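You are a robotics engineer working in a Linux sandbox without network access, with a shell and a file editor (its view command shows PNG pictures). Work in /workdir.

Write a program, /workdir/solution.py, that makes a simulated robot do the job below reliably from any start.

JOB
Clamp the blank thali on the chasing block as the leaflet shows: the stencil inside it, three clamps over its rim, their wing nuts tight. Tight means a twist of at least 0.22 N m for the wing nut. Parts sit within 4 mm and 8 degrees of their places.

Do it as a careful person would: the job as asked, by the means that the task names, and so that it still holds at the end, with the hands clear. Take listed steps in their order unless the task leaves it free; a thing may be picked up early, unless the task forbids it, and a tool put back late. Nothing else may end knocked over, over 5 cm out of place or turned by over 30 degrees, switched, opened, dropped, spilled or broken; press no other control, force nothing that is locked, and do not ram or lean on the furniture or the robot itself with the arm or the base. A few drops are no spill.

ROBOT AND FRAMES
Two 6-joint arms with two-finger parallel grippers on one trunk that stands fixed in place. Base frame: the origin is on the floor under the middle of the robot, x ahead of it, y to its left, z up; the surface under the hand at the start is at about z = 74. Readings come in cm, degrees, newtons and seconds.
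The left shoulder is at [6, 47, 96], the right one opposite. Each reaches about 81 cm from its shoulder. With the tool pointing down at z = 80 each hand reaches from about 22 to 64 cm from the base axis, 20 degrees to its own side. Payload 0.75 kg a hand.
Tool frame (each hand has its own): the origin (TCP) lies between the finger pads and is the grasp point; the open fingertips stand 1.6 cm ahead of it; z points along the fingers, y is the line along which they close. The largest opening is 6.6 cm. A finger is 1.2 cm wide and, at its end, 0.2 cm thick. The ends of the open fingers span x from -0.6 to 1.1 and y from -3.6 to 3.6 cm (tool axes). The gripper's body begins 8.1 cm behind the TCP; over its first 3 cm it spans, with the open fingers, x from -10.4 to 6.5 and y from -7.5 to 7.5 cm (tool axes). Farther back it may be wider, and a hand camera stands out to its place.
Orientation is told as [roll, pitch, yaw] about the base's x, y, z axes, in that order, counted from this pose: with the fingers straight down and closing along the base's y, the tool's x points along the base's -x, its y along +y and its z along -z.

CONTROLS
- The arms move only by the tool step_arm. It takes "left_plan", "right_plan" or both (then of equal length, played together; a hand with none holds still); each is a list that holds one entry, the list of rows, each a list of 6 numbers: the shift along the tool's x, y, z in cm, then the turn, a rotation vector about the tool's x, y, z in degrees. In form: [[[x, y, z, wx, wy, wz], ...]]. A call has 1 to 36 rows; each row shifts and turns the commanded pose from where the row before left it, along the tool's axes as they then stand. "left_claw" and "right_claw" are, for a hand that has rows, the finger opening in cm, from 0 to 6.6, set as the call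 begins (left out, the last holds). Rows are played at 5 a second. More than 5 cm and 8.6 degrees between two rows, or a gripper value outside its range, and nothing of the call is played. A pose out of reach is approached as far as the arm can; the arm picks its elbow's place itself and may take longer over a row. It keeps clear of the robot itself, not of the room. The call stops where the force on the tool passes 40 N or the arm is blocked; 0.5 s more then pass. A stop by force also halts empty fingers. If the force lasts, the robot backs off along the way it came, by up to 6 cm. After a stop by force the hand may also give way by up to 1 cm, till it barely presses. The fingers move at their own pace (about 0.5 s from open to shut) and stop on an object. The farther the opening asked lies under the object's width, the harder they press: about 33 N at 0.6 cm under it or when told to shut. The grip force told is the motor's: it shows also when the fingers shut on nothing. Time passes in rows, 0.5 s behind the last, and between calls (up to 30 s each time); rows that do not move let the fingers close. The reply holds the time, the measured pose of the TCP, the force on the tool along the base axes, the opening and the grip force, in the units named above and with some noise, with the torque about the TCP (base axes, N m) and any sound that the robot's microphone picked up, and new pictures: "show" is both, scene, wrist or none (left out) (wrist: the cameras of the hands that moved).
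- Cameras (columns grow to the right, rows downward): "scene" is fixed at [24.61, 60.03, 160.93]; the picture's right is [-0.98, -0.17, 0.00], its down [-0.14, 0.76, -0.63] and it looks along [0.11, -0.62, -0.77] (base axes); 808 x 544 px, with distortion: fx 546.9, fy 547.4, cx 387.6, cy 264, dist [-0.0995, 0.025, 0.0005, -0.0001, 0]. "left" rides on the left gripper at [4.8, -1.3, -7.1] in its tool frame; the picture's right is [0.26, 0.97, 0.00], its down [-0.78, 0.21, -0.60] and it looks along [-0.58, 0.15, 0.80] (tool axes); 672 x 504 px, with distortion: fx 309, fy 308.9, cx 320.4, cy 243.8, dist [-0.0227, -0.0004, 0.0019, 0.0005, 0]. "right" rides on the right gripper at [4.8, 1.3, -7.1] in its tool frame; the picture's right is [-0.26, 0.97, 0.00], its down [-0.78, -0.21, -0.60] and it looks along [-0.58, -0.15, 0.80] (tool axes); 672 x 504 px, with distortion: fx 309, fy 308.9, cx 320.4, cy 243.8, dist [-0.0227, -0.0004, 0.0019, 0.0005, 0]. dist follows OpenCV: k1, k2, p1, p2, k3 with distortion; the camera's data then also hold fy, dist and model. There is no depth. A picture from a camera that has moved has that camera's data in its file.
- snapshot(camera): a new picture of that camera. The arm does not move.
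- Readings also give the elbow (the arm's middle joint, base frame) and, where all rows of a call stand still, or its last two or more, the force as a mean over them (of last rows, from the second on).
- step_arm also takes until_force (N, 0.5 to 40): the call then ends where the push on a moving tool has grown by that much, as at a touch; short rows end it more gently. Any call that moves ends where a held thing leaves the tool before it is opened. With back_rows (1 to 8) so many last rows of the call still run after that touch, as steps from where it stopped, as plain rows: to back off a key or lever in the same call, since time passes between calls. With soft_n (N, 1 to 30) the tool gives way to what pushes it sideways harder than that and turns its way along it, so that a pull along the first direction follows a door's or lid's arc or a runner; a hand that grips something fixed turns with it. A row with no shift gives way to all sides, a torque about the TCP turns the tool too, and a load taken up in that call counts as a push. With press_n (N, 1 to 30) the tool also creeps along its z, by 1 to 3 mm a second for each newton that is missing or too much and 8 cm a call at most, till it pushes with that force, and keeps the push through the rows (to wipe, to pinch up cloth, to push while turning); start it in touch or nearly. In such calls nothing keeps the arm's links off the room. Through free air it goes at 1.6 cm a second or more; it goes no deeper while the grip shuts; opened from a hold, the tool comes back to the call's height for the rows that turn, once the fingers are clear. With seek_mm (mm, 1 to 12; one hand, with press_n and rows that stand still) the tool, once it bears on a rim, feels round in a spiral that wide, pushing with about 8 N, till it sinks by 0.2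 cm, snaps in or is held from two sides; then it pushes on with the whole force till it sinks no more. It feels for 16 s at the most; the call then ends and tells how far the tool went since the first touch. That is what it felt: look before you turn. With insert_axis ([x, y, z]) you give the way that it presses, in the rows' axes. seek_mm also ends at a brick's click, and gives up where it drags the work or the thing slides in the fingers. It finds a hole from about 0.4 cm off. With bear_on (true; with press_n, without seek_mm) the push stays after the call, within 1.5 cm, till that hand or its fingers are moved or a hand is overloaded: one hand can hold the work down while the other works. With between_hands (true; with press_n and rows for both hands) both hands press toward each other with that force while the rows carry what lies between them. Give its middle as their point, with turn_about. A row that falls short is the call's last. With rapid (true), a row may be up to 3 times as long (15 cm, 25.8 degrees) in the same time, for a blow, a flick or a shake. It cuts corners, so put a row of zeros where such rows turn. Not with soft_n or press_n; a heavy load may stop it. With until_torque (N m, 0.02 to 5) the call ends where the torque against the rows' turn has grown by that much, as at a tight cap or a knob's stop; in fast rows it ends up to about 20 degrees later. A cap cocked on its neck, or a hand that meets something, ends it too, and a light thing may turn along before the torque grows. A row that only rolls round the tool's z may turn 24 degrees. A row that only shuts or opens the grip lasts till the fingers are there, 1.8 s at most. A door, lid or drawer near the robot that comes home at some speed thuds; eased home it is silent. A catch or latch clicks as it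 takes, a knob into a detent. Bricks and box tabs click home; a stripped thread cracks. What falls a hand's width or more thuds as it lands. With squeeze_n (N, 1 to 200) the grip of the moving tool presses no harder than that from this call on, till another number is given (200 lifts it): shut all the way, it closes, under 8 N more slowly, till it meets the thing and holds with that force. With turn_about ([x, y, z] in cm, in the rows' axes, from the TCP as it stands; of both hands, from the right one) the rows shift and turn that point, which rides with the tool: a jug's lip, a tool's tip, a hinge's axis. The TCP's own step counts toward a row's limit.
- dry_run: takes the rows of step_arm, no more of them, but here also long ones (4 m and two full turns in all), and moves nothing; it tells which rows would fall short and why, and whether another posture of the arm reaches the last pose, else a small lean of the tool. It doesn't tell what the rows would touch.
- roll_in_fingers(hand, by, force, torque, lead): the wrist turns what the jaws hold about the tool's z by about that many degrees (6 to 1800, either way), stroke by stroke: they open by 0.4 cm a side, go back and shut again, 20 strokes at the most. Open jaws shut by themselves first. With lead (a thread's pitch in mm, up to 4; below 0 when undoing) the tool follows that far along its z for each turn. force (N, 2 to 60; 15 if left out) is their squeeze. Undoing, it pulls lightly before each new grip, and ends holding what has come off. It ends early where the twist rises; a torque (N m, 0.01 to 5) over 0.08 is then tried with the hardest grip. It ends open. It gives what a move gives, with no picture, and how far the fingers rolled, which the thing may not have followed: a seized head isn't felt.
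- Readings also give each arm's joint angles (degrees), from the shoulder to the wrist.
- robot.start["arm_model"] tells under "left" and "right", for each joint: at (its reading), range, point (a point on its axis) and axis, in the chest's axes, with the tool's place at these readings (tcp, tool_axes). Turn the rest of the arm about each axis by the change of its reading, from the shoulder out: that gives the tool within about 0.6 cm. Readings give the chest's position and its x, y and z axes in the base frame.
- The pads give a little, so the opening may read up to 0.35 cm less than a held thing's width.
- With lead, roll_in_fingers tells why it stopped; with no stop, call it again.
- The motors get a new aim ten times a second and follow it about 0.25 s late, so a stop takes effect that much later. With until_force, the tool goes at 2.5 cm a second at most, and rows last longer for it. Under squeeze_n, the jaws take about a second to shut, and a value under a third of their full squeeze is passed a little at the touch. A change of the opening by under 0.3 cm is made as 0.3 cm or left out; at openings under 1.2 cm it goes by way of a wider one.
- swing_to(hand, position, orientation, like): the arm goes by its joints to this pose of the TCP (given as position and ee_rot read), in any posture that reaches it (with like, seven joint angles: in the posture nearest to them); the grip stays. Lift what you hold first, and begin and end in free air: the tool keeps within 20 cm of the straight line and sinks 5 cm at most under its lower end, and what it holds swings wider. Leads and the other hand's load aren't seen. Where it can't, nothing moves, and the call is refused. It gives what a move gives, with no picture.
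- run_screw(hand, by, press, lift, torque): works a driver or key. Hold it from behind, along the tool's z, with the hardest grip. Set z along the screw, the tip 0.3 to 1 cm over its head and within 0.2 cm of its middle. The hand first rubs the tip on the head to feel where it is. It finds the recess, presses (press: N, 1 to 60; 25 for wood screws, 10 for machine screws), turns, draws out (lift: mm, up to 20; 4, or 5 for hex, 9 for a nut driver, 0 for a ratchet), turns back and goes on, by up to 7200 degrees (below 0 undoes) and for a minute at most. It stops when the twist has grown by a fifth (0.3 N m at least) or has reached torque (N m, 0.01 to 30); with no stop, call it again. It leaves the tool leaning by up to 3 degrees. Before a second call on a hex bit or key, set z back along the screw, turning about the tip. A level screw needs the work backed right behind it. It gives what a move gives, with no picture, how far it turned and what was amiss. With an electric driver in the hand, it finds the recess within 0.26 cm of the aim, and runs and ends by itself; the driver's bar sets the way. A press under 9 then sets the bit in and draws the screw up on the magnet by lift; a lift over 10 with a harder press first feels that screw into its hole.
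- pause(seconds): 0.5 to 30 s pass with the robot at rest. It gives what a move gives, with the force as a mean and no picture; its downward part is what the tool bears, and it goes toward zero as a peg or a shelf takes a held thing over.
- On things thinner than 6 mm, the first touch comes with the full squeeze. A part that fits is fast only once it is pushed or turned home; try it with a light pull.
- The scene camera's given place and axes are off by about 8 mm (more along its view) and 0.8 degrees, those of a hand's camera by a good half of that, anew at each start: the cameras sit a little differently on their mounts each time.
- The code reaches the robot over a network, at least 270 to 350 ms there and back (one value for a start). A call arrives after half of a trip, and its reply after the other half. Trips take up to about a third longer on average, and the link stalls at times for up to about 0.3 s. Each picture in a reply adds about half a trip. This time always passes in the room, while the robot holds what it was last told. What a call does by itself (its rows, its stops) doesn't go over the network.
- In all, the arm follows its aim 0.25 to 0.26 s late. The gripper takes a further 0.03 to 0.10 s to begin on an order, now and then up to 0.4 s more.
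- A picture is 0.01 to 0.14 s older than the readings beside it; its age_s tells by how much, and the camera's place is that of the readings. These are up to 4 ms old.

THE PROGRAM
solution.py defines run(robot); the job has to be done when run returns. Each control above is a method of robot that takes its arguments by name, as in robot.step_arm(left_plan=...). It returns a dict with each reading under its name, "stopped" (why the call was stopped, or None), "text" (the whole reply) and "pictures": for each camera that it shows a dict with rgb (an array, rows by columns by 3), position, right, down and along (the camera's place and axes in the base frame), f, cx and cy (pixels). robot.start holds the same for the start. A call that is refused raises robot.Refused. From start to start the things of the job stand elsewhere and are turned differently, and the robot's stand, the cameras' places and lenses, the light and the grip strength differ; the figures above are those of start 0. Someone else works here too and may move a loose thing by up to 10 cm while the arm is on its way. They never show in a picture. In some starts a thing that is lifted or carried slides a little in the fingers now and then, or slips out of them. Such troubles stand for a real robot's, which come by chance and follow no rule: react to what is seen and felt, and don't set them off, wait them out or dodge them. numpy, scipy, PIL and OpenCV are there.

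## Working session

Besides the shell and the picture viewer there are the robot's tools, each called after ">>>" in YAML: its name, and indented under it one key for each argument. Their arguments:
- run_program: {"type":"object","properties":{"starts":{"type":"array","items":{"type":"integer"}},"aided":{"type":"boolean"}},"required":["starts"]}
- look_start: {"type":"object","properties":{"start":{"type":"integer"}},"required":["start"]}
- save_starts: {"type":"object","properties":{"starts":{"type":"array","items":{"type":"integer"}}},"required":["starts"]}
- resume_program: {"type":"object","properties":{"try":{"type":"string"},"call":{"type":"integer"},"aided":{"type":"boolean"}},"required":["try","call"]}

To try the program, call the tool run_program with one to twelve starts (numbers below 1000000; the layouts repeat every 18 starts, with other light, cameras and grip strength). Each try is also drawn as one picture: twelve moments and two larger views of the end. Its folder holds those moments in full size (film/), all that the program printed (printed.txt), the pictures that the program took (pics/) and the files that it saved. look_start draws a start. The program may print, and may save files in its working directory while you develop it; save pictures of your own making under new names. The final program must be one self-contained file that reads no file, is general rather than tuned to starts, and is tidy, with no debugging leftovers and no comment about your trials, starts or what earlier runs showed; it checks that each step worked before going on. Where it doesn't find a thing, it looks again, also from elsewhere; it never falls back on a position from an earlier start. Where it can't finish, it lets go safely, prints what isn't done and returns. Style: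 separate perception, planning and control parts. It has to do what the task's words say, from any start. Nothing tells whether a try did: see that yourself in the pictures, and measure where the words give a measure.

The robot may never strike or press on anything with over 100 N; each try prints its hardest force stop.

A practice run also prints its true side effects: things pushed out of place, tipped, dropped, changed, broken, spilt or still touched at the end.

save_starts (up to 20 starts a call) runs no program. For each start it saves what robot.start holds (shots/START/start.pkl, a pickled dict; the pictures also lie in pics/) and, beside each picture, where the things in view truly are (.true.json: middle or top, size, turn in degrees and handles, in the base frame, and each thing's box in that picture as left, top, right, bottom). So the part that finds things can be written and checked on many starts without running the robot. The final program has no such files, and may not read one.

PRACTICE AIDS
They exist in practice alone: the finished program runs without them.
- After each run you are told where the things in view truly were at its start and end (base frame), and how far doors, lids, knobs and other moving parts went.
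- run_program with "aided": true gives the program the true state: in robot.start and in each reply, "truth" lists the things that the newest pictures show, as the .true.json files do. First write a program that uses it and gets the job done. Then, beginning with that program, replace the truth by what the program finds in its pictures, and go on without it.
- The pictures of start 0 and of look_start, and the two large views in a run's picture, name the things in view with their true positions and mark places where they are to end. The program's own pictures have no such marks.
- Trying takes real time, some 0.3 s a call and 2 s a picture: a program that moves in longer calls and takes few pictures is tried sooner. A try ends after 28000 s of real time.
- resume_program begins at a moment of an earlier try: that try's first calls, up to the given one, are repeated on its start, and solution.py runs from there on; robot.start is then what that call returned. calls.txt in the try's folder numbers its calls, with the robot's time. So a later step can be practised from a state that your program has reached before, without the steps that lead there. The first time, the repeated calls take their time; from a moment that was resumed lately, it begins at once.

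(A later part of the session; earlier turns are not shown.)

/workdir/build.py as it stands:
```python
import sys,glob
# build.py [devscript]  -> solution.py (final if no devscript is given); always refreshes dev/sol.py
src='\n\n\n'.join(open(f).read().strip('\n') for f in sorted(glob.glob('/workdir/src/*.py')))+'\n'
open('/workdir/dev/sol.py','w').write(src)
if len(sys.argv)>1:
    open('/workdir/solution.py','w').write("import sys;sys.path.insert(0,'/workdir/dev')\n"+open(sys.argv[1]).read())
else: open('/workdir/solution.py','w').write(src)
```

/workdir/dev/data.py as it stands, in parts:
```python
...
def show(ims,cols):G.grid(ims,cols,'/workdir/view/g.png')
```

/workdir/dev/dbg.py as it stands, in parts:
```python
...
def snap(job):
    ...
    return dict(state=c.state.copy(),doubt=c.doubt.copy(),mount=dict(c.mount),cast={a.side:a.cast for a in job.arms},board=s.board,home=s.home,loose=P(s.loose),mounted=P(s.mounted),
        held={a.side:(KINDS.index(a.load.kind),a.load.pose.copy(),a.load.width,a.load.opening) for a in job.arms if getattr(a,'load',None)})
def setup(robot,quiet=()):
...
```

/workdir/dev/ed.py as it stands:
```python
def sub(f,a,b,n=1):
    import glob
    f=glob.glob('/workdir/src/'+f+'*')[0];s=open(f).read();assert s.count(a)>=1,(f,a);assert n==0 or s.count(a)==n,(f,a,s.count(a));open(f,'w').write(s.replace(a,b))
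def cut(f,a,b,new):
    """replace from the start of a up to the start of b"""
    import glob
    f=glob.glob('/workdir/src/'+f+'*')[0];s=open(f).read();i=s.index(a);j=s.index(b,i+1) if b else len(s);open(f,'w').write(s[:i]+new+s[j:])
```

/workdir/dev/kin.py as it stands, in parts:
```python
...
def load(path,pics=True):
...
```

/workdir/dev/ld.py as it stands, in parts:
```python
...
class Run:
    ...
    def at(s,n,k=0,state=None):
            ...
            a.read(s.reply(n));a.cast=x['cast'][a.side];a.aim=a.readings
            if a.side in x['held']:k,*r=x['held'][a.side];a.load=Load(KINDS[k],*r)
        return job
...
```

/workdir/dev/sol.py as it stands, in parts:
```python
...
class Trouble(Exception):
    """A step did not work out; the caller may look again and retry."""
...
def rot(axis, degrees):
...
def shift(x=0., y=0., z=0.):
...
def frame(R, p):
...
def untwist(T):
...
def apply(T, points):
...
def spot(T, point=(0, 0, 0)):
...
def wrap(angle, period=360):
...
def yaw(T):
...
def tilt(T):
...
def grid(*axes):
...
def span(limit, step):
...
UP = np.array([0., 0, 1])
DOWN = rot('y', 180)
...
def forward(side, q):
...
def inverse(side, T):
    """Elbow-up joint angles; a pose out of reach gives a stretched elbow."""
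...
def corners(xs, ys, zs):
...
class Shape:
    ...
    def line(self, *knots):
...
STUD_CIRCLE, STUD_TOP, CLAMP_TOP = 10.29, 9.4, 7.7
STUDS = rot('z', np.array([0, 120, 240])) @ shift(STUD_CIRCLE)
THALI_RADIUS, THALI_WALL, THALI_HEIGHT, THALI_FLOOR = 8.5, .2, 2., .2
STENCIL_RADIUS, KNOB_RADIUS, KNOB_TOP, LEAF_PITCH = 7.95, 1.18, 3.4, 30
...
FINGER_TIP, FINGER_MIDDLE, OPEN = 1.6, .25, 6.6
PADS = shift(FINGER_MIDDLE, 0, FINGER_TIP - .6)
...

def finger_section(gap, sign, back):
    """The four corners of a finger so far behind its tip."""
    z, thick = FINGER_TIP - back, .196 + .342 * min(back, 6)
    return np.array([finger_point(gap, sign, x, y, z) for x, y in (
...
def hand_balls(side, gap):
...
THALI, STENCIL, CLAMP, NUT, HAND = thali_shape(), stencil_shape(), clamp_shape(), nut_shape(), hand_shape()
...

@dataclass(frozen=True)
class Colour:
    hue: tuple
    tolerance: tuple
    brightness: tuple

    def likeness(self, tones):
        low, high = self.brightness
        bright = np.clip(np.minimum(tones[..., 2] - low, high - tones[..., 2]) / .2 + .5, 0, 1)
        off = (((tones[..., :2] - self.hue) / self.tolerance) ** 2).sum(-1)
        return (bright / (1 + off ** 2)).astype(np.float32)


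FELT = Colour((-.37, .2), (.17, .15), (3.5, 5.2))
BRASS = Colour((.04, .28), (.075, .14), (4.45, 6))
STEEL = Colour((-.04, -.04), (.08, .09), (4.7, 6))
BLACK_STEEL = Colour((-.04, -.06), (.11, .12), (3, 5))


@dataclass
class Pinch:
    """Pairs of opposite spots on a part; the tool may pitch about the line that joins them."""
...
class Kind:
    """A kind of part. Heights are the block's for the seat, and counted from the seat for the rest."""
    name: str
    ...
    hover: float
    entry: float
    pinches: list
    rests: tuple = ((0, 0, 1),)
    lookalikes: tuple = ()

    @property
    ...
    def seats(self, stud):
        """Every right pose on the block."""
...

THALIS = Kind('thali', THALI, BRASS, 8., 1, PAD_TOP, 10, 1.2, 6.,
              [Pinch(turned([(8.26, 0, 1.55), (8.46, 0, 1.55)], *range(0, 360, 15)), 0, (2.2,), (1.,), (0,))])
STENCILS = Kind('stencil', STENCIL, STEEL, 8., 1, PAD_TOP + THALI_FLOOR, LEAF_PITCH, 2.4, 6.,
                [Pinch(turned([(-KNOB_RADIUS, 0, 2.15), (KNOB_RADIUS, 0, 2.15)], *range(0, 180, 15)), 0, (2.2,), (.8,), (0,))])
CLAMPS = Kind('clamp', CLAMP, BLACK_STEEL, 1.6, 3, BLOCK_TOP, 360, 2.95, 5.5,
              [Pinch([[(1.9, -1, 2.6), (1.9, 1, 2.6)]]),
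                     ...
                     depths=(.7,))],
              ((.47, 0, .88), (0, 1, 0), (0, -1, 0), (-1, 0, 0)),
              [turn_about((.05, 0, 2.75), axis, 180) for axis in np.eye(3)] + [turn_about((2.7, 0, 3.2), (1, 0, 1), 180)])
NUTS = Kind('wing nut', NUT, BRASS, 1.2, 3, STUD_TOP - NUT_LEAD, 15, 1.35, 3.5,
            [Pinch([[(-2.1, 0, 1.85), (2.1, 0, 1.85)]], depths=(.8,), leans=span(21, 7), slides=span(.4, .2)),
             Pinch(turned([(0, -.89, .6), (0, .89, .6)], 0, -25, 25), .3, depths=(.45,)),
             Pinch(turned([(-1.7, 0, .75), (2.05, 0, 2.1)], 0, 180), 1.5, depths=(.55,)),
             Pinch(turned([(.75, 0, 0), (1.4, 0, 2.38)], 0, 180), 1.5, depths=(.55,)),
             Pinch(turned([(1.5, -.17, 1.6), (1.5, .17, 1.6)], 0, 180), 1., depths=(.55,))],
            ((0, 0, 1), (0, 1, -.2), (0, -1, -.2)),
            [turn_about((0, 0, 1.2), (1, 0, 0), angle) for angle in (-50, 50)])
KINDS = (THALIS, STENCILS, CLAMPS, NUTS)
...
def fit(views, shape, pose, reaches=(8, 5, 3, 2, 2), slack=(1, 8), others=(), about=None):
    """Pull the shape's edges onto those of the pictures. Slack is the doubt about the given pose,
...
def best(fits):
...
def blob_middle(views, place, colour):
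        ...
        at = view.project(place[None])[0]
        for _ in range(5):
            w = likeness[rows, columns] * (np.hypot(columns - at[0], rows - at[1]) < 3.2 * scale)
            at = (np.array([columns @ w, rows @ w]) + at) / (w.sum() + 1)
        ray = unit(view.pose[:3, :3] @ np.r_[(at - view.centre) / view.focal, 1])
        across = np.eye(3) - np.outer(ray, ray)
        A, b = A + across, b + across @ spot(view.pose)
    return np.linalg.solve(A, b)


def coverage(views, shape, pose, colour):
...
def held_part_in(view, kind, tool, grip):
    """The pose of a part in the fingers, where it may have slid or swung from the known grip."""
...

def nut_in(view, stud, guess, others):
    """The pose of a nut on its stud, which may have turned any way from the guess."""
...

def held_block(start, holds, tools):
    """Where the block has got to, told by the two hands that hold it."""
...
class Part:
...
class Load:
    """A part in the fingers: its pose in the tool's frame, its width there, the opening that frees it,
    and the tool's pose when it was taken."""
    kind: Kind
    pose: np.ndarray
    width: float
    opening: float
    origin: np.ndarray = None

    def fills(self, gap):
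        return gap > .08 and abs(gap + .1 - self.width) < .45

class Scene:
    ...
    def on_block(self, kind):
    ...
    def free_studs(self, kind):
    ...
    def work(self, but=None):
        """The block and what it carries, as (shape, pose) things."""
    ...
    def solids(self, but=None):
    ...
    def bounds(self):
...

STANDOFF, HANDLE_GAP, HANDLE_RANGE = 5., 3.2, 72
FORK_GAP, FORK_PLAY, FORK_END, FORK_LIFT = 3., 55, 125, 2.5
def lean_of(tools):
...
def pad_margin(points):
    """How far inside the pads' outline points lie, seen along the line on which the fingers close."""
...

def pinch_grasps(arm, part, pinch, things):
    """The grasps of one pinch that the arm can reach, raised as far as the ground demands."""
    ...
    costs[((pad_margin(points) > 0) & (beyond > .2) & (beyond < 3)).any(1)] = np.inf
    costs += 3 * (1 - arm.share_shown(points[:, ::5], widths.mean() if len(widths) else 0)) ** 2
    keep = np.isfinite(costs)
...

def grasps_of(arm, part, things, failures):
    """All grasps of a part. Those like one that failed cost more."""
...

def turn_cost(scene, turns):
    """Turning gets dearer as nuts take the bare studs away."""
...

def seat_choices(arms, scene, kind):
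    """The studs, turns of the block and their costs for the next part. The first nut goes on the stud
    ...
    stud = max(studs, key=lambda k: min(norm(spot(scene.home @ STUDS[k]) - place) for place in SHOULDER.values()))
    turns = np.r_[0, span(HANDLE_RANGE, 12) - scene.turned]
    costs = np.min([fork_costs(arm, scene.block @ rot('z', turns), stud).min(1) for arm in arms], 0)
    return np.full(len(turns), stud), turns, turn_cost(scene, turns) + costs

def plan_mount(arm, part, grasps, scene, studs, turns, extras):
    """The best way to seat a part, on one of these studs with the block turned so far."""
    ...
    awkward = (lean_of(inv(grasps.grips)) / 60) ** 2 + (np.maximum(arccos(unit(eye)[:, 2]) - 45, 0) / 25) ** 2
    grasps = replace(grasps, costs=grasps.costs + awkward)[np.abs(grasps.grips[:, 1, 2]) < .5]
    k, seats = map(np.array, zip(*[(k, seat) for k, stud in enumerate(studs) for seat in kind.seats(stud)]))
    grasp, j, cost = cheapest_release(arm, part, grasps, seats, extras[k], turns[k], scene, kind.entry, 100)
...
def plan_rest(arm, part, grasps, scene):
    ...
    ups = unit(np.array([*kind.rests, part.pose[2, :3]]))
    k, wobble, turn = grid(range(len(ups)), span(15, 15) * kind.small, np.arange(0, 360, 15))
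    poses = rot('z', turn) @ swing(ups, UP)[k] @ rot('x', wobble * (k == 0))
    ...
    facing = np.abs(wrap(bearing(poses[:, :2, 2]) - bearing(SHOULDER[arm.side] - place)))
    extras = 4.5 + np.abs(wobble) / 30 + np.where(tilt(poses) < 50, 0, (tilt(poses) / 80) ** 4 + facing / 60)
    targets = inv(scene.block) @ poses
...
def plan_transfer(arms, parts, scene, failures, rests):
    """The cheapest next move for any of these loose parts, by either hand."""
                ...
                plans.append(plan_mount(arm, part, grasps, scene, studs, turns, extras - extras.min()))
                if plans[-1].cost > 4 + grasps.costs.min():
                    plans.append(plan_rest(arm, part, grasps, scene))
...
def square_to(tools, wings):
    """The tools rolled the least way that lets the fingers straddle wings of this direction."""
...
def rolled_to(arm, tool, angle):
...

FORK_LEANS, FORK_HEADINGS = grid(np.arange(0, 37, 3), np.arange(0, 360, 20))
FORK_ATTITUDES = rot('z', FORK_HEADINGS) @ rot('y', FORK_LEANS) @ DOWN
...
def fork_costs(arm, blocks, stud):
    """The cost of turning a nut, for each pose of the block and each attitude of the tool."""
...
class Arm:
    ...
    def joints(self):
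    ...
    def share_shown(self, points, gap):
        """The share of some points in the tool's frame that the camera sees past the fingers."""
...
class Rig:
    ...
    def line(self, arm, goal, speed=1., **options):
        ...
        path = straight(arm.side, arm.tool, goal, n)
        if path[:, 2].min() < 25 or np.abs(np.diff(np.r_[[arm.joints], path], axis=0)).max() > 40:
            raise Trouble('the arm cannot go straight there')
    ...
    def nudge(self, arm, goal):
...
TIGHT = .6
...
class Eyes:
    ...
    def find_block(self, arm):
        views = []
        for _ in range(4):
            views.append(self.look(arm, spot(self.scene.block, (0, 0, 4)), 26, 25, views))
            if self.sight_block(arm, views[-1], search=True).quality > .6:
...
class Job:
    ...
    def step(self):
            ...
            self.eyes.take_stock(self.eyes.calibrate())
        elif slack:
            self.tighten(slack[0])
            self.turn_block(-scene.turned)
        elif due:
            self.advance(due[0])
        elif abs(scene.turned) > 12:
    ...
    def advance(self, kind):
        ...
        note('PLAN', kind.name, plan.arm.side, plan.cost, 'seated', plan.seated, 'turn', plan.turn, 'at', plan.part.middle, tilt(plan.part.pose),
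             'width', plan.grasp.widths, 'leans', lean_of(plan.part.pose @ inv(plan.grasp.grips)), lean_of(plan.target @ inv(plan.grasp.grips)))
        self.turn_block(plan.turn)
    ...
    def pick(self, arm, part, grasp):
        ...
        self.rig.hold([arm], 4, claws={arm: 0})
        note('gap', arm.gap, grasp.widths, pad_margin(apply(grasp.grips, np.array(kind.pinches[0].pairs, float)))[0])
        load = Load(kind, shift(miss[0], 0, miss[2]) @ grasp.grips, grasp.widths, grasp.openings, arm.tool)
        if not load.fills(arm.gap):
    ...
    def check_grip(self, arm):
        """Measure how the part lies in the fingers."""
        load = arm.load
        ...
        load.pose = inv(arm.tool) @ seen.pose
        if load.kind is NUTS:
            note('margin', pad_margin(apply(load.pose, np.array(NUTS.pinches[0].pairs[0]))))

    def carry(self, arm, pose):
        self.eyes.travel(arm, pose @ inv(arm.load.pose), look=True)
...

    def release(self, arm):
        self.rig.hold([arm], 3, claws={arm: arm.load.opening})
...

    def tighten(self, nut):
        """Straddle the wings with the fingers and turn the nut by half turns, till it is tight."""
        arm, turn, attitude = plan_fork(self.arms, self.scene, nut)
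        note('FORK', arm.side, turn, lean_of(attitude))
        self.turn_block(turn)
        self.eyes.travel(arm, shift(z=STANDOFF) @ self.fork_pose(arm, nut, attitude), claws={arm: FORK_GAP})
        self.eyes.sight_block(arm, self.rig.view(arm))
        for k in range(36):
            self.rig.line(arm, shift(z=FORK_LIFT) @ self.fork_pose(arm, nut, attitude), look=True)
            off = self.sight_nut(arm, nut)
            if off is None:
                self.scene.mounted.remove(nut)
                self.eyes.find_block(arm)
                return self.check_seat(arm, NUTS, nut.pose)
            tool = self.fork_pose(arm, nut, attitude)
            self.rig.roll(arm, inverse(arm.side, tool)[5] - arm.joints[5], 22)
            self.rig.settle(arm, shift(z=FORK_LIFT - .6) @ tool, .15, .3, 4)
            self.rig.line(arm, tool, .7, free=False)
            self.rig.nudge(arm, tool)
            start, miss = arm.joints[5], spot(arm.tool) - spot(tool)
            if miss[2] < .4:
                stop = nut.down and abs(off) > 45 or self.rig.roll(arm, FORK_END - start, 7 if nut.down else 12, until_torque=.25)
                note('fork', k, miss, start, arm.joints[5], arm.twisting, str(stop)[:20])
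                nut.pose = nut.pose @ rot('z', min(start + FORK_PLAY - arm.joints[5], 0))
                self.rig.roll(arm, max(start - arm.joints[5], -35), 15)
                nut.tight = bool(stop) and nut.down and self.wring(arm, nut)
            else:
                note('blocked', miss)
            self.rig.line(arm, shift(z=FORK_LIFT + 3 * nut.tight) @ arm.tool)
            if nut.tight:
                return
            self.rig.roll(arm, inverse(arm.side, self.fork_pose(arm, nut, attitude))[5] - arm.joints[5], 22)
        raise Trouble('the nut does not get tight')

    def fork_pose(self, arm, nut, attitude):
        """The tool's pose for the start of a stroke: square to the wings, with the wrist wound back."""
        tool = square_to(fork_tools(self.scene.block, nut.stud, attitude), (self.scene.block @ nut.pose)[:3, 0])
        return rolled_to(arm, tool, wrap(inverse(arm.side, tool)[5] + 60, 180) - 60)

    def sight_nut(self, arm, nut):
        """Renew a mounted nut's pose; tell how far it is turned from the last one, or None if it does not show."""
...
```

```bash
cd /workdir/dev && cat > /tmp/e1.py <<'E'
from ed import *
sub('c','8.5, .2, 2., .2','8.5, .2, 2., .3')
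sub('c',"""            [Pinch([[(-2.1, 0, 1.85), (2.1, 0, 1.85)]], depths=(.8,), leans=span(21, 7), slides=span(.4, .2)),
""","""            [Pinch([[(-2.1, 0, 1.85), (2.1, 0, 1.85)]], depths=(.8,), leans=span(21, 7), slides=span(.4, .2)),
             Pinch(turned([(1.03, 0, 1.98), (2.01, 0, 1.56)], 0, 180), .3, (1.1, .7), (.6, .85), span(12, 6), span(.2, .2)),
             Pinch(turned([(0, .62, 0), (0, .62, 1.2)], 0, 180), 1., depths=(.4,)),
""")
sub('c',"""    entry: float
    pinches""","""    entry: float
    drop: float
    pinches""")
sub('c','10, 1.2, 6.,','10, 1.2, 6., 1.,')
sub('c','LEAF_PITCH, 2.4, 6.,','LEAF_PITCH, 2.4, 6., 1.,')
sub('c','360, 2.95, 5.5,','360, 2.95, 5.5, .85,')
sub('c','15, 1.35, 3.5,','15, 1.35, 3.5, .45,')
sub('c','''"""A kind of part. Heights are the block's for the seat, and counted from the seat for the rest."""''',
 '''"""A kind of part. Over its seat, it arrives at the entry height, is aimed at the hover height,
    and may be let go from the drop height."""''')
sub('c',"""def finger_section(gap, sign, back):
    \"\"\"The four corners of a finger so far behind its tip.\"\"\"
    z, thick = FINGER_TIP - back, .196 + .342 * min(back, 6)""","""def finger_thickness(back):
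    return .196 + .342 * np.minimum(back, 6)


def finger_section(gap, sign, back):
    \"\"\"The four corners of a finger so far behind its tip.\"\"\"
    z, thick = FINGER_TIP - back, finger_thickness(back)""")
cut('g',"    for _ in range(5):\n        tools = shift(z=np.clip(-clear","    costs += 3 * (1 - arm.share","""    for _ in range(5):
        tools = shift(z=np.clip(.1 - clearance(things, tools, tips), 0, .25)) @ tools
    costs += 3 * crowding(pad_margin(apply(inv(tools), pairs)) + .12, .75).sum(-1)
    points = apply(inv(tools) @ part.pose, part.kind.shape.points)
    back = FINGER_TIP - points[..., 2]
    beyond = np.abs(points[..., 1]) - widths[:, None] / 2 - .1 * back
    swept = (beyond > .2) & (beyond < (openings - widths)[:, None] / 2 + finger_thickness(back) + .3)
    costs += crowding(-np.where(swept, pad_margin(points), -1).max(1), .3)
""")
sub('g',"STANDOFF, HANDLE_GAP, HANDLE_RANGE = 5., 3.2, 72","STANDOFF, HANDLE_GAP = 5., 3.2")
sub('g',"""    turns = np.r_[0, span(HANDLE_RANGE, 12) - scene.turned]
    costs = np.min([fork_costs(arm, scene.block @ rot('z', turns), stud).min(1) for arm in arms], 0)
    return np.full(len(turns), stud), turns, turn_cost(scene, turns) + costs""",
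"""    turns, costs = fork_choices(arms, scene, stud)
    return np.full(len(turns), stud), turns, costs.min((0, 2))""")
cut('g',"FORK_LEANS, FORK_HEADINGS",None,'''FORK_LEANS, FORK_HEADINGS = grid(np.arange(0, 25, 2), np.arange(0, 360, 20))
FORK_ATTITUDES = rot('z', FORK_HEADINGS) @ rot('y', FORK_LEANS) @ DOWN


def fork_tools(nut, attitude):
    """The tool's pose with the fingers on both sides of the wings of a nut in this pose."""
    return frame(np.eye(3), spot(nut) + 1.45 * UP) @ attitude @ shift(z=.5 - FINGER_TIP)


def fork_choices(arms, scene, stud):
    """Turns of the block, and the cost of running a nut down for each arm, turn and attitude of the tool."""
    turns = np.r_[0, span(132, 12) - scene.turned]
    tools = fork_tools((scene.block @ rot('z', turns) @ STUDS[stud] @ shift(z=CLAMP_TOP))[:, None], FORK_ATTITUDES)
    costs = []
    for arm in arms:
        unrolled = forward(arm.side, inverse(arm.side, tools) * (1, 1, 1, 1, 1, 0))
        costs.append(strain(arm, unrolled) + strain(arm, shift(z=STANDOFF) @ unrolled))
    far = np.abs(scene.turned + turns) > 75
    return turns, np.array(costs) + (FORK_LEANS / 9) ** 2 + (turn_cost(scene, turns, stud) + far)[:, None]


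def plan_fork(arms, scene, nut):
    """Which hand runs a nut down, the block's turn for that, and the tool's attitude."""
    turns, costs = fork_choices(arms, scene, nut.stud)
    costs += 1.5 * (turns != 0)[:, None]

    def hemmed(index):
        hand, i, k = np.unravel_index(index, costs.shape)
        turn = scene.block @ rot('z', turns[i]) @ inv(scene.block)
        tool = fork_tools(turn @ scene.block @ STUDS[nut.stud] @ shift(z=CLAMP_TOP), FORK_ATTITUDES[k])
        sweep = rolled_to(arms[hand], tool, span(FORK_END, 25))
        things = scene.bounds() + [(shape, turn @ pose) for shape, pose in scene.work(nut)[1:]]
        return crowding(clearance(things, sweep, hand_balls(arms[hand].side, FORK_GAP)[8:]).min() + .2, .6)

    choice, _ = cheapest(costs.ravel(), lambda some: np.array([hemmed(index) for index in some]), 10)
    if choice is None:
        raise Trouble('no hand can turn that nut')
    hand, i, k = np.unravel_index(choice, costs.shape)
    return arms[hand], turns[i], FORK_ATTITUDES[k]
''')
cut('g',"def turn_cost","def seat_choices",'''def turn_cost(scene, turns, stud=None):
    """Turning gets dearer as nuts take away the other studs, which serve as handles."""
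    nuts = sum(nut.stud != stud for nut in scene.on_block(NUTS))
    return (.4 + np.abs(turns) / 200 + 2 * nuts ** 2) * (turns != 0) + np.abs(wrap(scene.turned + turns)) / 400


''')
cut('e',"def nut_in","def held_block",'''def nut_in(view, guess, others):
    """The pose of a nut on its stud, which may have turned any way from the guess."""
    def fitted(turn):
        return fit([view], NUT, guess @ rot('z', turn), (12, 8, 5, 3, 2), ((.2, .2, .3), (3, 3, 20)), others)

    found = fitted(0)
    return found if found.quality > .66 else best(map(fitted, span(75, 15)))


''')
sub('h',"if path[:, 2].min() < 25 or","if path[:, 2].min() < min(25, arm.joints[2] - 1) or")
cut('i',"        elif slack:","        elif due:","""        elif slack:
            self.tighten(slack[0])
            if slack[0].tight:
                self.turn_block(-scene.turned)
""")
cut('i',"        for _ in range(4):\n            self.rig.line(arm, shift(z=kind.hover + .4)","    def release",'''        for _ in range(6):
            self.rig.line(arm, shift(z=kind.hover + .4) @ goal, .8)
            for _ in range(3):
                self.rig.settle(arm, shift(z=kind.hover) @ goal)
                goal, off = self.aim(arm, plan.target)
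                if norm(off[:2]) < .1 and norm(off[3:]) < 2.5:
                    break
            if self.lower(arm, goal) < kind.drop or not kind.small:
                break
            goal, off = self.aim(arm, plan.target)
        else:
            raise Trouble(f'the {kind.name} does not go onto its seat')
        turn = yaw(inv(self.scene.block @ plan.target) @ arm.tool @ load.pose) if kind is NUTS else 0
        self.release(arm)
        self.check_seat(arm, kind, plan.target @ rot('z', turn))

    def lower(self, arm, goal):
        """Go down in short steps, feeling sideways where the part does not follow; tell how high it stays."""
        height, stalls = spot(arm.tool)[2] - spot(goal)[2], 0
        while height > .15 and stalls < 6 and arm.load.fills(arm.gap):
            feel = spot(rot('z', 137 * stalls), (.08 * max(stalls - 1, 0) ** .5, 0, max(height - .5, -.1)))
            self.rig.line(arm, shift(*feel) @ goal, .3, free=False)
            now = spot(arm.tool)[2] - spot(goal)[2]
            note('lower', stalls, spot(arm.tool) - spot(goal), arm.gap)
            height, stalls = min(height, now), 0 if now < height - .15 else stalls + 1
        return height

''')
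cut('i',"    def tighten",None,'''    def tighten(self, nut):
        """Straddle the wings with the fingers and turn the nut by half turns; when it gets stiff, wring it."""
        arm, turn, attitude = plan_fork(self.arms, self.scene, nut)
        note('FORK', arm.side, turn, lean_of(attitude))
        self.turn_block(turn)
        self.eyes.travel(arm, shift(z=STANDOFF) @ self.fork_pose(arm, nut, attitude), claws={arm: FORK_GAP}, look=True)
        self.eyes.sight_block(arm, self.rig.view(arm))
        stiff = False
        for k in range(40):
            tool = self.fork_pose(arm, nut, attitude)
            self.rig.settle(arm, rolled_to(arm, shift(z=FORK_LIFT) @ tool, arm.joints[5]), .5, .4, 3)
            self.wind_to(arm, tool, look=True)
            off = self.sight_nut(arm, nut)
            if off is None:
                self.scene.mounted.remove(nut)
                self.eyes.find_block(arm)
                return self.check_seat(arm, NUTS, nut.pose)
            tool = self.fork_pose(arm, nut, attitude)
            if abs(inverse(arm.side, tool)[5] - arm.joints[5]) > 5:
                self.wind_to(arm, tool)
            self.rig.settle(arm, shift(z=FORK_LIFT - .4) @ tool, .3, .7, 3)
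            self.rig.line(arm, tool, .7, free=False)
            if spot(arm.tool)[2] > spot(tool)[2] + .7:
                note('blocked', spot(arm.tool) - spot(tool))
            elif k and nut.down and (stiff or abs(off) > 45):
                nut.tight, stiff = self.wring(arm, nut, tool), False
            else:
                self.rig.nudge(arm, tool)
                stiff = self.spin(arm, nut)
            if nut.tight:
                self.rig.line(arm, shift(z=STANDOFF) @ arm.tool)
                return
        raise Trouble('the nut does not get tight')

    def fork_pose(self, arm, nut, attitude):
        """The tool's pose for the start of a stroke: square to the wings, with the wrist wound back."""
        pose = self.scene.block @ nut.pose
        tool = square_to(fork_tools(pose, attitude), pose[:3, 0])
        return rolled_to(arm, tool, wrap(inverse(arm.side, tool)[5] + 60, 180) - 60)

    def wind_to(self, arm, tool, **options):
        self.rig.roll(arm, inverse(arm.side, tool)[5] - arm.joints[5], 22, **options)

    def sight_nut(self, arm, nut):
        """Renew a mounted nut's pose; tell how far it is turned from the last one, or None if it does not show."""
        block = self.scene.block
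        seen = nut_in(self.rig.view(arm), block @ nut.pose, self.scene.work(nut))
        pose, off = inv(block) @ seen.pose, wrap(yaw(inv(block @ nut.pose) @ seen.pose), 180)
        note('nut', seen.quality, off, spot(inv(STUDS[nut.stud]) @ pose), tilt(pose))
        if seen.quality < .4 or tilt(pose) > 12 or norm((spot(pose) - spot(STUDS[nut.stud]))[:2]) > .8:
            return None
        nut.pose = shift(*spot(pose)) @ rot('z', yaw(pose))
        return off

    def spin(self, arm, nut):
        """Push the wings round with the open fingers; tell whether the nut resisted."""
        start = arm.joints[5]
        stop = self.rig.roll(arm, FORK_END - start, 7 if nut.down else 12, until_torque=.25)
        note('fork', spot(arm.tool) - spot(self.scene.block @ nut.pose), start, arm.joints[5], arm.twisting, str(stop)[:20])
        nut.pose = nut.pose @ rot('z', min(start + FORK_PLAY - arm.joints[5], 0))
        self.rig.roll(arm, max(start - arm.joints[5], -35), 15)
        return bool(stop)

    def wring(self, arm, nut, tool):
        """Pinch the nut's body, next to the wings, and twist it about the stud; tell whether it got tight."""
        self.rig.line(arm, shift(z=-.4) @ tool @ rot('z', 20), free=False)
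        self.rig.hold([arm], 3, claws={arm: 0})
        self.rig.relax([arm])
        axis, start, turned = shift(*spot(self.scene.block @ nut.pose)), forward(arm.side, arm.aim + arm.offsets), 0
        while 1.4 < arm.gap < 2.4 and arm.twisting < TIGHT and turned < 80:
            turned += 4 if arm.twisting < .25 else 2
            tool = axis @ rot('z', -turned) @ inv(axis) @ start
            if np.isinf(strain(arm, tool)) or self.rig.command({arm: inverse(arm.side, np.array([tool, tool])) - arm.offsets}):
                break
            note('wring', turned, arm.joints[5], arm.gap, arm.twisting)
        tight = arm.twisting >= TIGHT and arm.gap > 1.4
        self.rig.relax([arm])
        self.rig.hold([arm], 2, claws={arm: FORK_GAP})
        return tight
''')
sub('i',"""        note('gap', arm.gap, grasp.widths, pad_margin(apply(grasp.grips, np.array(kind.pinches[0].pairs, float)))[0])""","""        note('gap', arm.gap, grasp.widths)""")
sub('i',"""        if load.kind is NUTS:
            note('margin', pad_margin(apply(load.pose, np.array(NUTS.pinches[0].pairs[0]))))
""","")
E
cp /tmp/e1.py e1.py && python3 e1.py && rm e1.py && cd .. && python3 build.py dev/x3.py && cd dev && cat > t21.py <<'E'
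from t15 import *
import t15
def mk(sc,arms):
    import ld
    j=ld.Run('024_start0').at(268);out=[]
    for a in j.arms:a.calibration=sc.calibration;a.readings=inverse(a.side,PARKING[a.side])
    return j.arms
if __name__=='__main__':
  ns=sorted({r[0][-2:] for r in res})[int(sys.argv[1])::2]
  for n in ns:
    sc,arms,run=scene(n);arms=mk(sc,arms);cal=sc.calibration
    out=n+f' {spot(sc.block)[:2].round()} {wrap(yaw(sc.block),120):.0f}';t0=time.time()
    for kind in KINDS:
        out+=' |' if kind.small else ''
        rests=0
        while sc.free_studs(kind):
            p=plan_transfer(arms,[q for q in sc.loose if q.kind is kind],sc,[],rests)
            if p.arm is None:
                out+=' NONE';q=[q for q in sc.loose if q.kind is kind][0];sc.loose.remove(q);st=sc.free_studs(kind)[0];sc.mounted.append(Part(kind,kind.seats(st)[0],st));continue
            if kind.small:out+=f" {p.arm.side[0]}{p.cost:.1f}w{p.grasp.widths:.1f}/{lean_of(p.part.pose@inv(p.grasp.grips)):.0f}/{lean_of(sc.block@p.target@inv(p.grasp.grips)):.0f}"+(f"t{p.turn:.0f}" if p.turn else '')
            if not p.seated:
                out+=f'R{tilt(p.part.pose):.0f}>{tilt(p.target):.0f}';p.part.pose=sc.block@p.target;rests+=2
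                if len(out)>350:break
                continue
            rests=0;cal.state[19]+=p.turn;sc.loose.remove(p.part);sc.mounted.append(Part(kind,p.target,p.stud))
            if kind is NUTS:
                a,t,att=plan_fork(arms,sc,sc.mounted[-1]);out+=f'[{a.side[0]}{lean_of(att):.0f}'+(f't{t:.0f}' if t else '')+f'@{sc.turned+t:.0f}]';cal.state[19]-=sc.turned
    print(out,round(time.time()-t0),flush=True)
E
(python3 t21.py 0 > o0.txt 2>&1 &); timeout 550 python3 t21.py 1 > o1.txt 2>&1; sleep 20; cat o0.txt o1.txt | sort
```

```text
12 [57. -1.] 0 | r0.5w2.0/15/12 l1.1w2.0/12/15 r1.9w2.0/6/35t-90 | l3.1w1.1/51/48t-42[r6@-132] l5.1w4.2/11/82[l10@-0] l6.2w4.2/24/70[r8@0] 28
14 [43. -7.] -1 | r0.7w2.0/18/10 r1.1w5.3/12/12 r7.8w5.3/12/12R90>90 r4.1w5.3/48/42t90 | l0.8w4.2/18/18[l4@90] l5.1w4.0/44/59[l0@-0] l5.7w1.1/47/43[r0@-0] 30
18 [41. -2.] -2 | r0.8w2.0/12/16 r1.5w5.3/27/24 r1.8w2.0/0/28t-60 | l5.6w4.2/37/62t132[l0@72] l5.5w4.0/46/56[l0@0] l10.7w4.2/6/29R136>101 l2.1w4.2/42/59[r0@0] 32
19 [41. -7.] 0 | r0.8w2.0/18/10 r1.1w2.0/41/13 r2.3w2.0/18/25t-60 | l5.6w4.2/30/65t132[l6@72] l4.9w4.2/25/74[l0@-0] l8.2w1.1/4/4R95>95 l4.6w1.1/49/48[r0@-0] 41
20 [52. -5.] 0 | r0.4w2.0/8/7 r1.4w2.0/12/2t45 r2.0w2.0/24/18t-120 | l5.6w1.1/48/43t-57[r0@-132] l4.2w4.2/42/73[l8@0] l6.5w1.1/31/72[r0@-0] 21
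21 [52. -6.] -1 | r0.4w2.0/11/2 r1.1w2.0/5/5t45 r2.8w5.3/48/39t60 | l5.1w1.1/49/41t-237[r0@-132] l4.0w4.2/42/73[l10@-0] l7.3w4.2/26/66[r0@0] 22
22 [53. -5.] -0 | r0.4w2.0/12/16 r1.4w2.0/23/18t45 r2.0w2.0/6/36t-120 | r3.7w1.1/47/53[r6@-75] l3.6w4.2/24/72[l10@0] l6.0w1.1/31/58[r0@-0] 30
23 [51. -4.] -2 | r0.6w2.0/6/8 r1.5w2.0/6/22t-75 r1.9w2.0/24/18t-135 | l3.8w4.2/31/64[l4@150] l4.0w4.2/37/62[l4@0] l4.5w4.2/42/74[r0@0] 41
24 [47. -0.] 0 | r1.3w2.0/6/8 r2.1w2.0/14/37t45 r5.1w5.3/36/55t-60 | l5.4w4.2/36/78t87[l6@72] l5.6w1.1/39/53[l0@0] r8.6w1.1/7/7R93>93 r4.8w4.2/16/78[r0@-0] 57
25 [ 39. -11.] -38 | r0.7w2.0/30/2 r1.9w2.0/28/15 r7.5w0.9/27/27R89>89 r6.6w5.3/55/37t-30 | l3.3w4.2/48/48t42[r2@12] r5.4w1.1/42/46[r0@0] l5.0w1.1/41/62[r0@0] 32
26 [52. -7.] -2 | r0.5w2.0/12/16 r1.9w2.0/0/42t45 r3.0w5.3/36/54t-60 | r6.9w1.1/24/74t-57[r4@-72] l5.4w4.2/31/83[l10@0] l10.0w4.2/9/24R134>101 l5.2w1.1/45/65[r0@0] 23
27 [38. -6.] 0 | r0.4w2.0/12/13 r0.9w2.0/6/6 r6.0w5.3/29/5t-15 | l4.5w4.2/42/72t87[l0@72] l4.6w4.2/15/81[l0@0] l10.3w1.2/34/26R115>101 l4.8w1.1/52/56[r0@-0] 27
28 [ 42. -10.] 0 | r2.0w2.0/24/5 r5.1w5.3/48/43t-15 r7.9w1.0/12/12R89>89 r2.8w5.3/42/47 | r4.6w4.2/35/60[r6@-15] l5.3w4.2/36/79[r0@-0] l6.6w1.1/46/45[r0@0] 31
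29 [52. -5.] 0 | r0.8w2.0/18/10 r1.7w5.3/35/33 r5.0w5.3/48/45t105 | l2.9w4.2/30/66t27[l8@132] l4.1w4.2/44/51[l8@0] r6.1w1.1/19/80[r0@-0] 43
31 [38. -4.] 29 | r0.5w2.0/13/17 r0.7w2.0/29/13 r2.2w2.0/6/48t-90 | l7.3w1.1/46/73t126[l0@36] l7.8w1.1/21/67[l0@0] l10.4w4.2/1/41R142>101 l1.9w4.2/54/47[r0@-0] 26
33 [47. -0.] 1 | r1.0w2.0/12/16 r3.0w5.3/43/46t-15 r6.2w1.0/28/66t120 | l3.8w4.2/42/72t-33[l4@72] l3.8w4.2/42/73[l0@-0] l5.4w1.1/46/44[r0@-0] 32
34 [46. -0.] -0 | r1.0w5.3/3/4 r1.5w2.0/12/16t45 r1.8w2.0/6/22t-120 | l3.8w4.2/47/50[r2@-75] l4.3w1.1/45/46[l0@0] l5.3w4.2/20/77[r0@-0] 33
35 [52. -4.] -1 | r2.1w5.3/48/40 l2.8w5.3/42/48t30 r4.7w5.3/50/42t90 | r5.7w4.2/21/72[l6@120] l7.9w4.0/19/79[l6@0] l10.8w1.2/34/41R138>101 l4.7w1.1/51/57[r0@-0] 21
```

```bash
cd /workdir/dev && cat > t22.py <<'E'
from t21 import *
ns=sorted({r[0][-2:] for r in res})[int(sys.argv[1])::2]
P0=list(NUTS.pinches)
for n in ns[:5]:
    sc,arms,run=scene(n);arms=mk(sc,arms)
    sc.mounted=[Part(k,k.seats(s)[0],s) for k in KINDS[:3] for s in sc.free_studs(k)];sc.loose=[p for p in sc.loose if p.kind is NUTS]
    out=n
    for q in sc.loose:
        out+=f' |{tilt(q.pose):.0f}'
        for i in (0,1):
            NUTS.pinches=[P0[i]]
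            a=arms[0];g=grasps_of(a,q,sc.bounds()+sc.solids(q),[])
            if not len(g.costs):out+=' none';continue
            st=min(range(3),key=lambda k:norm(spot(sc.block@STUDS[k])-SHOULDER['left']))
            p=plan_mount(a,q,g,sc,[st],np.zeros(1),np.zeros(1))
            if p.grasp is None:out+=' inf';continue
            m=pad_margin(apply(p.grasp.grips,np.array(P0[i].pairs,float)));m=m[m.min(1).argmax()]
            out+=f" {p.cost:.1f}({p.grasp.costs:.1f}) {lean_of(q.pose@inv(p.grasp.grips)):.0f}/{lean_of(p.target@inv(p.grasp.grips)):.0f} m{m.min():.2f} s{a.share_shown(apply(p.grasp.grips,NUT.points),p.grasp.widths):.1f};"
    print(out,flush=True)
E
(python3 t22.py 0 > o0.txt 2>&1 &); timeout 550 python3 t22.py 1 > o1.txt 2>&1; sleep 10; cat o0.txt o1.txt | sort
```

```text
12 |95 3.3(3.0) 42/53 m0.17 s0.9; 3.1(2.8) 51/48 m0.54 s0.8; |94 5.1(4.5) 11/82 m0.10 s0.9; 5.3(4.9) 30/64 m0.54 s0.8; |88 5.8(5.4) 17/81 m-0.04 s0.9; 6.5(6.1) 25/63 m-0.03 s0.4;
14 |0 0.5(0.2) 7/7 m0.54 s0.8; 2.1(1.8) 35/35 m0.60 s0.5; |88 7.5(7.2) 36/55 m-0.03 s0.9; 5.7(5.4) 47/43 m0.31 s0.5; |96 5.5(5.0) 17/79 m0.02 s0.9; 7.0(6.4) 16/81 m0.38 s0.0;
18 |136 inf none |99 4.4(4.0) 37/62 m0.11 s0.9; 6.0(5.5) 21/80 m0.57 s0.1; |95 6.8(5.9) 13/83 m0.03 s0.9; 5.7(5.3) 32/66 m0.49 s0.1;
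19 |95 10.9(10.5) 14/82 m0.14 s0.9; 10.7(10.2) 20/81 m0.19 s0.1; |99 4.9(4.4) 25/74 m0.07 s0.9; 4.9(4.5) 46/53 m0.49 s0.8; |95 3.9(3.5) 30/65 m0.14 s0.9; 4.8(4.4) 28/68 m0.45 s0.1;
20 |88 6.8(6.5) 45/45 m0.04 s0.9; 4.2(3.9) 48/43 m0.30 s0.7; |92 inf 5.9(5.6) 31/72 m0.28 s0.2; |115 4.2(3.9) 42/73 m0.28 s0.9; 6.5(6.0) 46/74 m0.21 s0.2;
21 |86 5.9(5.5) 22/72 m-0.06 s0.9; 6.5(6.1) 14/72 m0.05 s0.3; |115 4.0(3.6) 42/73 m0.27 s0.9; 6.9(6.4) 43/77 m0.21 s0.2; |89 7.0(6.7) 48/42 m0.01 s0.9; 3.8(3.5) 49/41 m0.36 s0.7;
22 |96 3.6(3.3) 24/72 m0.12 s0.9; 4.2(3.9) 51/48 m0.54 s0.8; |89 9.4(9.1) 30/62 m-0.07 s0.9; 5.8(5.5) 31/58 m0.36 s0.1; |97 5.0(4.7) 50/47 m0.07 s0.9; 4.5(4.2) 43/55 m0.52 s0.2;
23 |95 3.8(3.5) 31/64 m0.10 s0.9; 5.3(4.9) 27/68 m0.53 s0.1; |99 4.0(3.7) 37/62 m0.12 s0.9; 4.3(3.9) 42/59 m0.50 s0.2; |116 4.1(3.6) 54/62 m0.22 s0.9; 6.8(6.4) 52/70 m0.14 s0.2;
24 |114 5.1(4.7) 36/78 m0.25 s0.9; 7.5(7.1) 37/81 m0.20 s0.3; |92 6.4(6.1) 43/49 m-0.07 s0.9; 5.6(5.3) 39/53 m0.20 s0.8; |93 13.6(13.3) 19/78 m-0.04 s0.9; 13.7(12.9) 13/83 m0.10 s0.8;
25 |95 3.3(3.0) 48/48 m0.19 s0.9; 3.3(3.0) 47/52 m0.54 s0.8; |86 none 5.6(5.3) 31/55 m0.15 s0.8; |101 7.1(6.7) 52/48 m-0.11 s0.9; 5.0(4.6) 41/62 m0.44 s0.8;
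```

```bash
cd /workdir/dev && cat > e1.py <<'E'
from ed import *
cut('g','@dataclass\nclass Grasps','def pinch_grasps','''@dataclass
class Grasps:
    """Candidates: the part's pose in the tool's frame, its width there, the opening, the share of it
    that the camera sees, and the cost."""
    grips: np.ndarray
    widths: np.ndarray
    openings: np.ndarray
    shown: np.ndarray
    costs: np.ndarray

    @classmethod
    def of(cls, load):
        return cls(load.pose, load.width, load.opening, load.shown, 0.)[None]

    def __getitem__(self, i):
        return Grasps(*(np.asarray(values)[i] for values in vars(self).values()))


''')
sub('g',"    costs += 3 * crowding(pad_margin(apply(inv(tools), pairs)) + .12, .75).sum(-1)\n",
"    costs += ((.36 / np.clip(pad_margin(apply(inv(tools), pairs)), .07, .6)) ** 2 - .36).sum(-1)\n")
cut('g',"    costs += 3 * (1 - arm.share","def grasps_of",'''    shown = arm.share_shown(points[:, ::5], norm(across, axis=1).mean())
    keep = np.isfinite(costs)
    room = clearance(things, shift(z=.25) @ tools[keep], hand_balls(arm.side, openings[keep]))
    costs = (costs + (1 - shown) ** 2)[keep] + 2 * crowding(room - .08, .27)
    return inv(tools[keep]) @ part.pose, widths[keep], openings[keep], shown[keep], costs


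''')
sub('g',"""    grasps = replace(grasps, costs=grasps.costs + awkward)[np.abs(grasps.grips[:, 1, 2]) < .5]
""","""    blind = (2.2 * (1 - grasps.shown)) ** 4
    grasps = replace(grasps, costs=grasps.costs + awkward + blind)[np.abs(grasps.grips[:, 1, 2]) < .5]
""")
sub('g',"span(15, 15) * kind.small","span(kind.wobble, 8)")
sub('g',"4.5 + np.abs(wobble) / 30 +","3.5 + (wobble / 24) ** 2 +")
sub('g',"(tilt(poses) / 80) ** 4 + facing / 60","1 + (tilt(poses) / 80) ** 4 + facing / 60")
sub('g',"if plans[-1].cost > 4 + grasps","if plans[-1].cost > 3.5 + grasps")
sub('c',"    lookalikes: tuple = ()\n","    wobble: float = 0.\n    lookalikes: tuple = ()\n")
sub('c',"(0, -1, 0), (-1, 0, 0)),\n","(0, -1, 0), (-1, 0, 0)), 16,\n")
sub('c',"((0, 0, 1), (0, 1, -.2), (0, -1, -.2)),\n","((0, 0, 1), *corners((-.3, .3), (-1, 1), (-.1,))), 24,\n")
cut('e','''    """A part in the fingers: its''',"    def fills",'''    """A part in the fingers: its pose in the tool's frame, its width there, the opening that frees it,
    the share of it that the camera sees, and the tool's pose when it was taken."""
    kind: Kind
    pose: np.ndarray
    width: float
    opening: float
    shown: float
    origin: np.ndarray

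''')
sub('i',"grasp.openings, arm.tool)","grasp.openings, grasp.shown, arm.tool)")
cut('i','''        """Measure how the part lies''',"    def carry",'''        """Feel that the part is still there and, if it shows, measure how it lies in the fingers."""
        load = arm.load
        if not load.fills(arm.gap):
            raise Trouble(f'the {load.kind.name} has slipped')
        if load.shown > .3:
            seen = held_part_in(self.rig.view(arm), load.kind, arm.tool, load.pose)
            note('grip', seen.quality, seen.count, arm.gap, untwist(inv(arm.tool @ PADS) @ seen.pose @ inv(load.pose) @ PADS))
            if seen.quality < .4:
                raise Trouble(f'the {load.kind.name} is not well in the fingers')
            load.pose = inv(arm.tool) @ seen.pose

''')
sub('i',"'width', plan.grasp.widths,","'width', plan.grasp.widths, 'shown', plan.grasp.shown,")
E
python3 e1.py && sed -i 's/a.load.width,a.load.opening)/a.load.width,a.load.opening,a.load.shown,a.load.origin)/' dbg.py && sed -i 's/a.load=Load(KINDS\[k\],\*r)/a.load=Load(KINDS[k],*(r+[1,None])[:5])/' ld.py && cd .. && python3 build.py dev/x3.py && cd dev && sed -i 's/if kind.small:out+=f" {p.arm.side\[0\]}{p.cost:.1f}w{p.grasp.widths:.1f}/if 1:out+=f" {p.arm.side[0]}{p.cost:.1f}w{p.grasp.widths:.0f}s{10*p.grasp.shown:.0f}/' t21.py && (python3 t21.py 0 > o0.txt 2>&1 &); timeout 570 python3 t21.py 1 > o1.txt 2>&1; sleep 5; cat o0.txt o1.txt | sort
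```

```text
12 [57. -1.] 0 l4.3w0s1/6/6R0>0 l6.3w0s1/6/6R0>0 l6.5w0s3/42/42 r2.0w2s6/42/42 | r0.4w2s8/15/12 l1.5w2s7/18/9 r1.9w2s7/6/35t-90 | l3.2w1s8/51/48t-42[r6@-132] l4.8w1s9/28/51R94>16 l0.2w4s8/0/16[l10@-0] l8.5w1s5/16/16R88>88 l4.7w1s7/51/40[r8@0] 47
14 [43. -7.] -1 l4.4w0s1/0/0R0>0 l6.3w0s1/0/0R0>0 l6.9w0s3/48/48 r1.1w2s6/0/0 | r0.7w2s7/12/16 r1.1w5s8/12/12 r7.8w5s8/12/12R90>90 r4.0w5s8/48/42t90 | l0.8w4s8/18/18[l4@90] l7.2w4s9/44/59[l0@-0] l8.8w1s3/3/3R88>88 l3.9w1s6/47/43[r0@-0] 47
18 [41. -2.] -2 l4.3w0s1/0/0R0>0 l6.3w0s1/0/0R0>0 l6.3w0s3/42/42 r0.7w2s7/6/6 | r0.8w2s7/12/16 r1.6w2s7/0/28t45 r1.8w2s7/12/26t-105 | l5.1w1s9/34/51R99>16 l1.3w4s8/6/10t132[l0@72] l7.0w4s9/46/56[l0@0] l17.3w4s8/6/6R136>136 l11.7w1s4/49/37R136>95 l3.7w1s8/52/46[r0@0] 62
19 [41. -7.] 0 l4.3w0s2/24/24R0>0 l5.9w0s4/42/42 r0.9w2s6/6/6 | r0.9w2s7/12/16 r1.1w2s8/41/13 r2.3w2s7/18/25t-60 | l5.1w1s9/39/54R99>8 l1.9w4s8/0/8t132[l6@72] l6.1w1s1/28/52R95>16 l0.2w4s8/6/10[l0@-0] l8.2w1s8/7/7R95>95 l3.9w1s8/51/48[r0@-0] 73
20 [52. -5.] 0 l4.4w0s1/6/6R0>0 l6.3w0s1/6/6R0>0 l6.3w0s3/42/42 r1.3w2s6/18/18 | r0.3w2s8/8/7 r1.3w2s8/12/2t45 r1.9w2s8/24/18t-120 | l6.8w1s8/30/53R92>24 l2.7w4s8/25/48t-57[r0@-132] l5.6w4s9/42/73[l8@0] l6.4w1s7/48/43[r0@-0] 39
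21 [52. -6.] -1 l4.3w0s1/6/6R0>0 l6.3w0s1/6/6R0>0 l6.3w0s3/42/42 r1.0w2s6/18/18 | r0.4w2s8/11/2 r1.1w2s8/5/5t45 r2.8w5s8/48/39t60 | l5.6w1s7/49/41t-237[r0@-132] l5.4w4s9/42/73[l10@-0] l8.8w1s4/6/6R86>86 l4.8w0s6/57/45[r0@0] 33
22 [53. -5.] -0 l4.3w0s2/0/0R0>0 l6.2w0s2/0/0R0>0 l6.2w0s3/42/42 r1.1w2s6/18/18 | r0.4w2s7/12/16 r1.4w2s7/23/18t45 r2.0w2s7/6/36t-120 | r4.1w1s8/43/55[r6@-75] l4.6w1s8/49/47[l10@0] l6.9w1s8/21/50R89>24 l2.5w4s8/31/54[r0@-0] 42
23 [51. -4.] -2 l4.3w0s1/0/0R0>0 l6.1w0s3/42/42 r1.0w2s6/18/18 | r0.8w2s6/6/8 r1.6w2s7/24/18t-75 r1.9w2s7/1/28t-135 | l4.8w1s8/27/52R95>16 l0.2w4s8/6/10[l4@150] l5.2w1s8/36/49R99>16 l0.2w4s8/6/10[l4@0] l7.0w4s9/42/74[r0@0] 69
24 [47. -0.] 0 l4.2w0s3/30/30R0>0 l4.3w0s4/42/42 r1.6w2s6/24/24 | r1.8w2s6/6/8 r2.3w2s6/14/37t45 r5.3w5s8/36/55t-60 | l7.1w1s8/30/51R92>24 l0.5w4s8/12/12t87[l6@72] r9.0w1s4/9/9R93>93 r6.4w1s8/42/54[l0@0] l9.3w1s5/26/28R114>95 l5.9w1s9/51/45[r0@-0] 76
25 [ 39. -11.] -38 l4.2w0s2/0/0R0>0 l6.1w0s3/36/36 r0.6w2s7/0/0 | r0.7w2s8/30/2 r2.4w2s7/18/45t60 r7.5w5s7/6/6R89>89 r5.0w5s8/48/41t60 | l3.4w1s8/47/52t-48[r0@72] l5.2w1s8/41/55R101>8 l5.5w4s8/0/0R8>8 l7.5w4s8/0/0R8>8 l8.2w1s8/47/55[r0@0] l8.6w1s3/14/14R86>86 l4.6w1s8/49/38[r0@0] 55
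26 [52. -7.] -2 l4.2w0s4/36/36R0>0 l4.3w0s4/42/42 r0.9w2s6/18/18 | r0.5w2s7/12/16 r1.9w2s7/0/42t45 r3.1w5s8/36/54t-60 | r9.0w1s4/11/17R96>95 r5.5w1s8/45/52t-57[r4@-72] l7.3w4s8/31/83[l10@0] l9.6w1s5/46/34R134>95 l5.7w1s8/46/51[r0@0] 36
27 [38. -6.] 0 l4.2w0s2/18/18R0>0 l5.8w0s3/42/42 r1.0w2s6/12/12 | r0.4w2s7/12/13 r0.9w2s8/6/6 r8.7w5s9/28/1t-30 | l5.8w4s9/42/72t102[l0@72] l7.8w1s8/26/55R96>24 l0.2w4s9/12/12[l0@0] l9.4w1s4/34/9R115>95 l4.0w1s8/52/46[r0@-0] 41
28 [ 42. -10.] 0 l4.1w0s3/24/24R0>0 l4.4w0s4/42/42 r0.8w2s6/6/6 | r2.3w2s7/18/11 r6.0w5s8/48/43t-15 r7.9w1s9/12/12R89>89 r2.8w5s8/42/47 | l4.7w1s8/35/53R95>8 l2.3w4s8/0/8t135[r0@120] l8.7w1s5/15/15R90>90 l3.5w1s8/54/39[r0@-0] l9.2w1s5/27/28R115>95 l6.9w1s9/47/50[r0@0] 58
29 [52. -5.] 0 l4.4w0s1/0/0R0>0 l6.3w0s1/0/0R0>0 l7.4w0s3/48/48 r1.3w2s6/18/18 | r0.8w5s8/5/3 r1.3w2s7/6/22t45 r4.8w5s8/48/45t60 | l3.2w4s9/36/60t27[l8@132] l4.3w1s8/46/50[l8@0] r8.1w1s8/25/53R92>24 r0.2w4s9/18/6[r0@-0] 54
31 [38. -4.] 29 l4.3w0s2/24/24R0>0 l5.4w0s4/42/42 r1.0w2s6/12/12 | r0.5w2s7/13/17 r0.7w2s8/29/13 r2.2w2s7/6/48t-90 | l8.3w1s5/15/15R88>88 l3.5w1s8/46/43t18[r0@-72] l9.4w1s4/35/11R115>95 l3.6w1s8/52/46[l0@-0] l16.8w4s9/6/6R142>142 l11.9w1s4/55/39R142>95 l4.7w1s8/47/50[r0@-0] 56
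33 [47. -0.] 1 l4.2w0s2/18/18R0>0 l4.4w0s4/42/42 r0.8w2s7/18/18 | r1.1w2s7/6/22 r3.0w5s8/43/46t-15 r6.4w1s9/28/66t120 | l4.9w4s9/42/72t-33[l4@72] l4.9w4s9/42/73[l0@-0] l9.0w1s5/8/8R88>88 l4.8w1s8/50/40[r0@-0] 39
34 [46. -0.] -0 l4.3w0s1/6/6R0>0 l6.1w0s4/48/48 r1.2w2s6/18/18 | r0.9w5s8/3/4 r1.7w2s7/6/22t45 r2.0w2s7/6/22t-120 | l4.0w1s8/44/54[r2@-75] l5.0w1s7/45/46[l0@0] l6.7w1s1/23/54R96>24 l0.5w4s8/6/30[r0@-0] 43
35 [52. -4.] -1 l4.4w0s1/0/0R0>0 l5.9w0s4/48/48 r1.0w2s6/18/18 | r2.1w5s8/48/40 l2.9w5s8/36/54t30 r4.8w5s8/50/42t90 | r6.5w1s8/20/51R90>24 r0.5w4s8/6/30[l6@120] l8.7w2s8/3/3R96>96 l4.0w1s8/52/48[l6@0] l10.9w1s4/33/21R138>95 l3.9w1s7/52/46[r0@-0] 52
```

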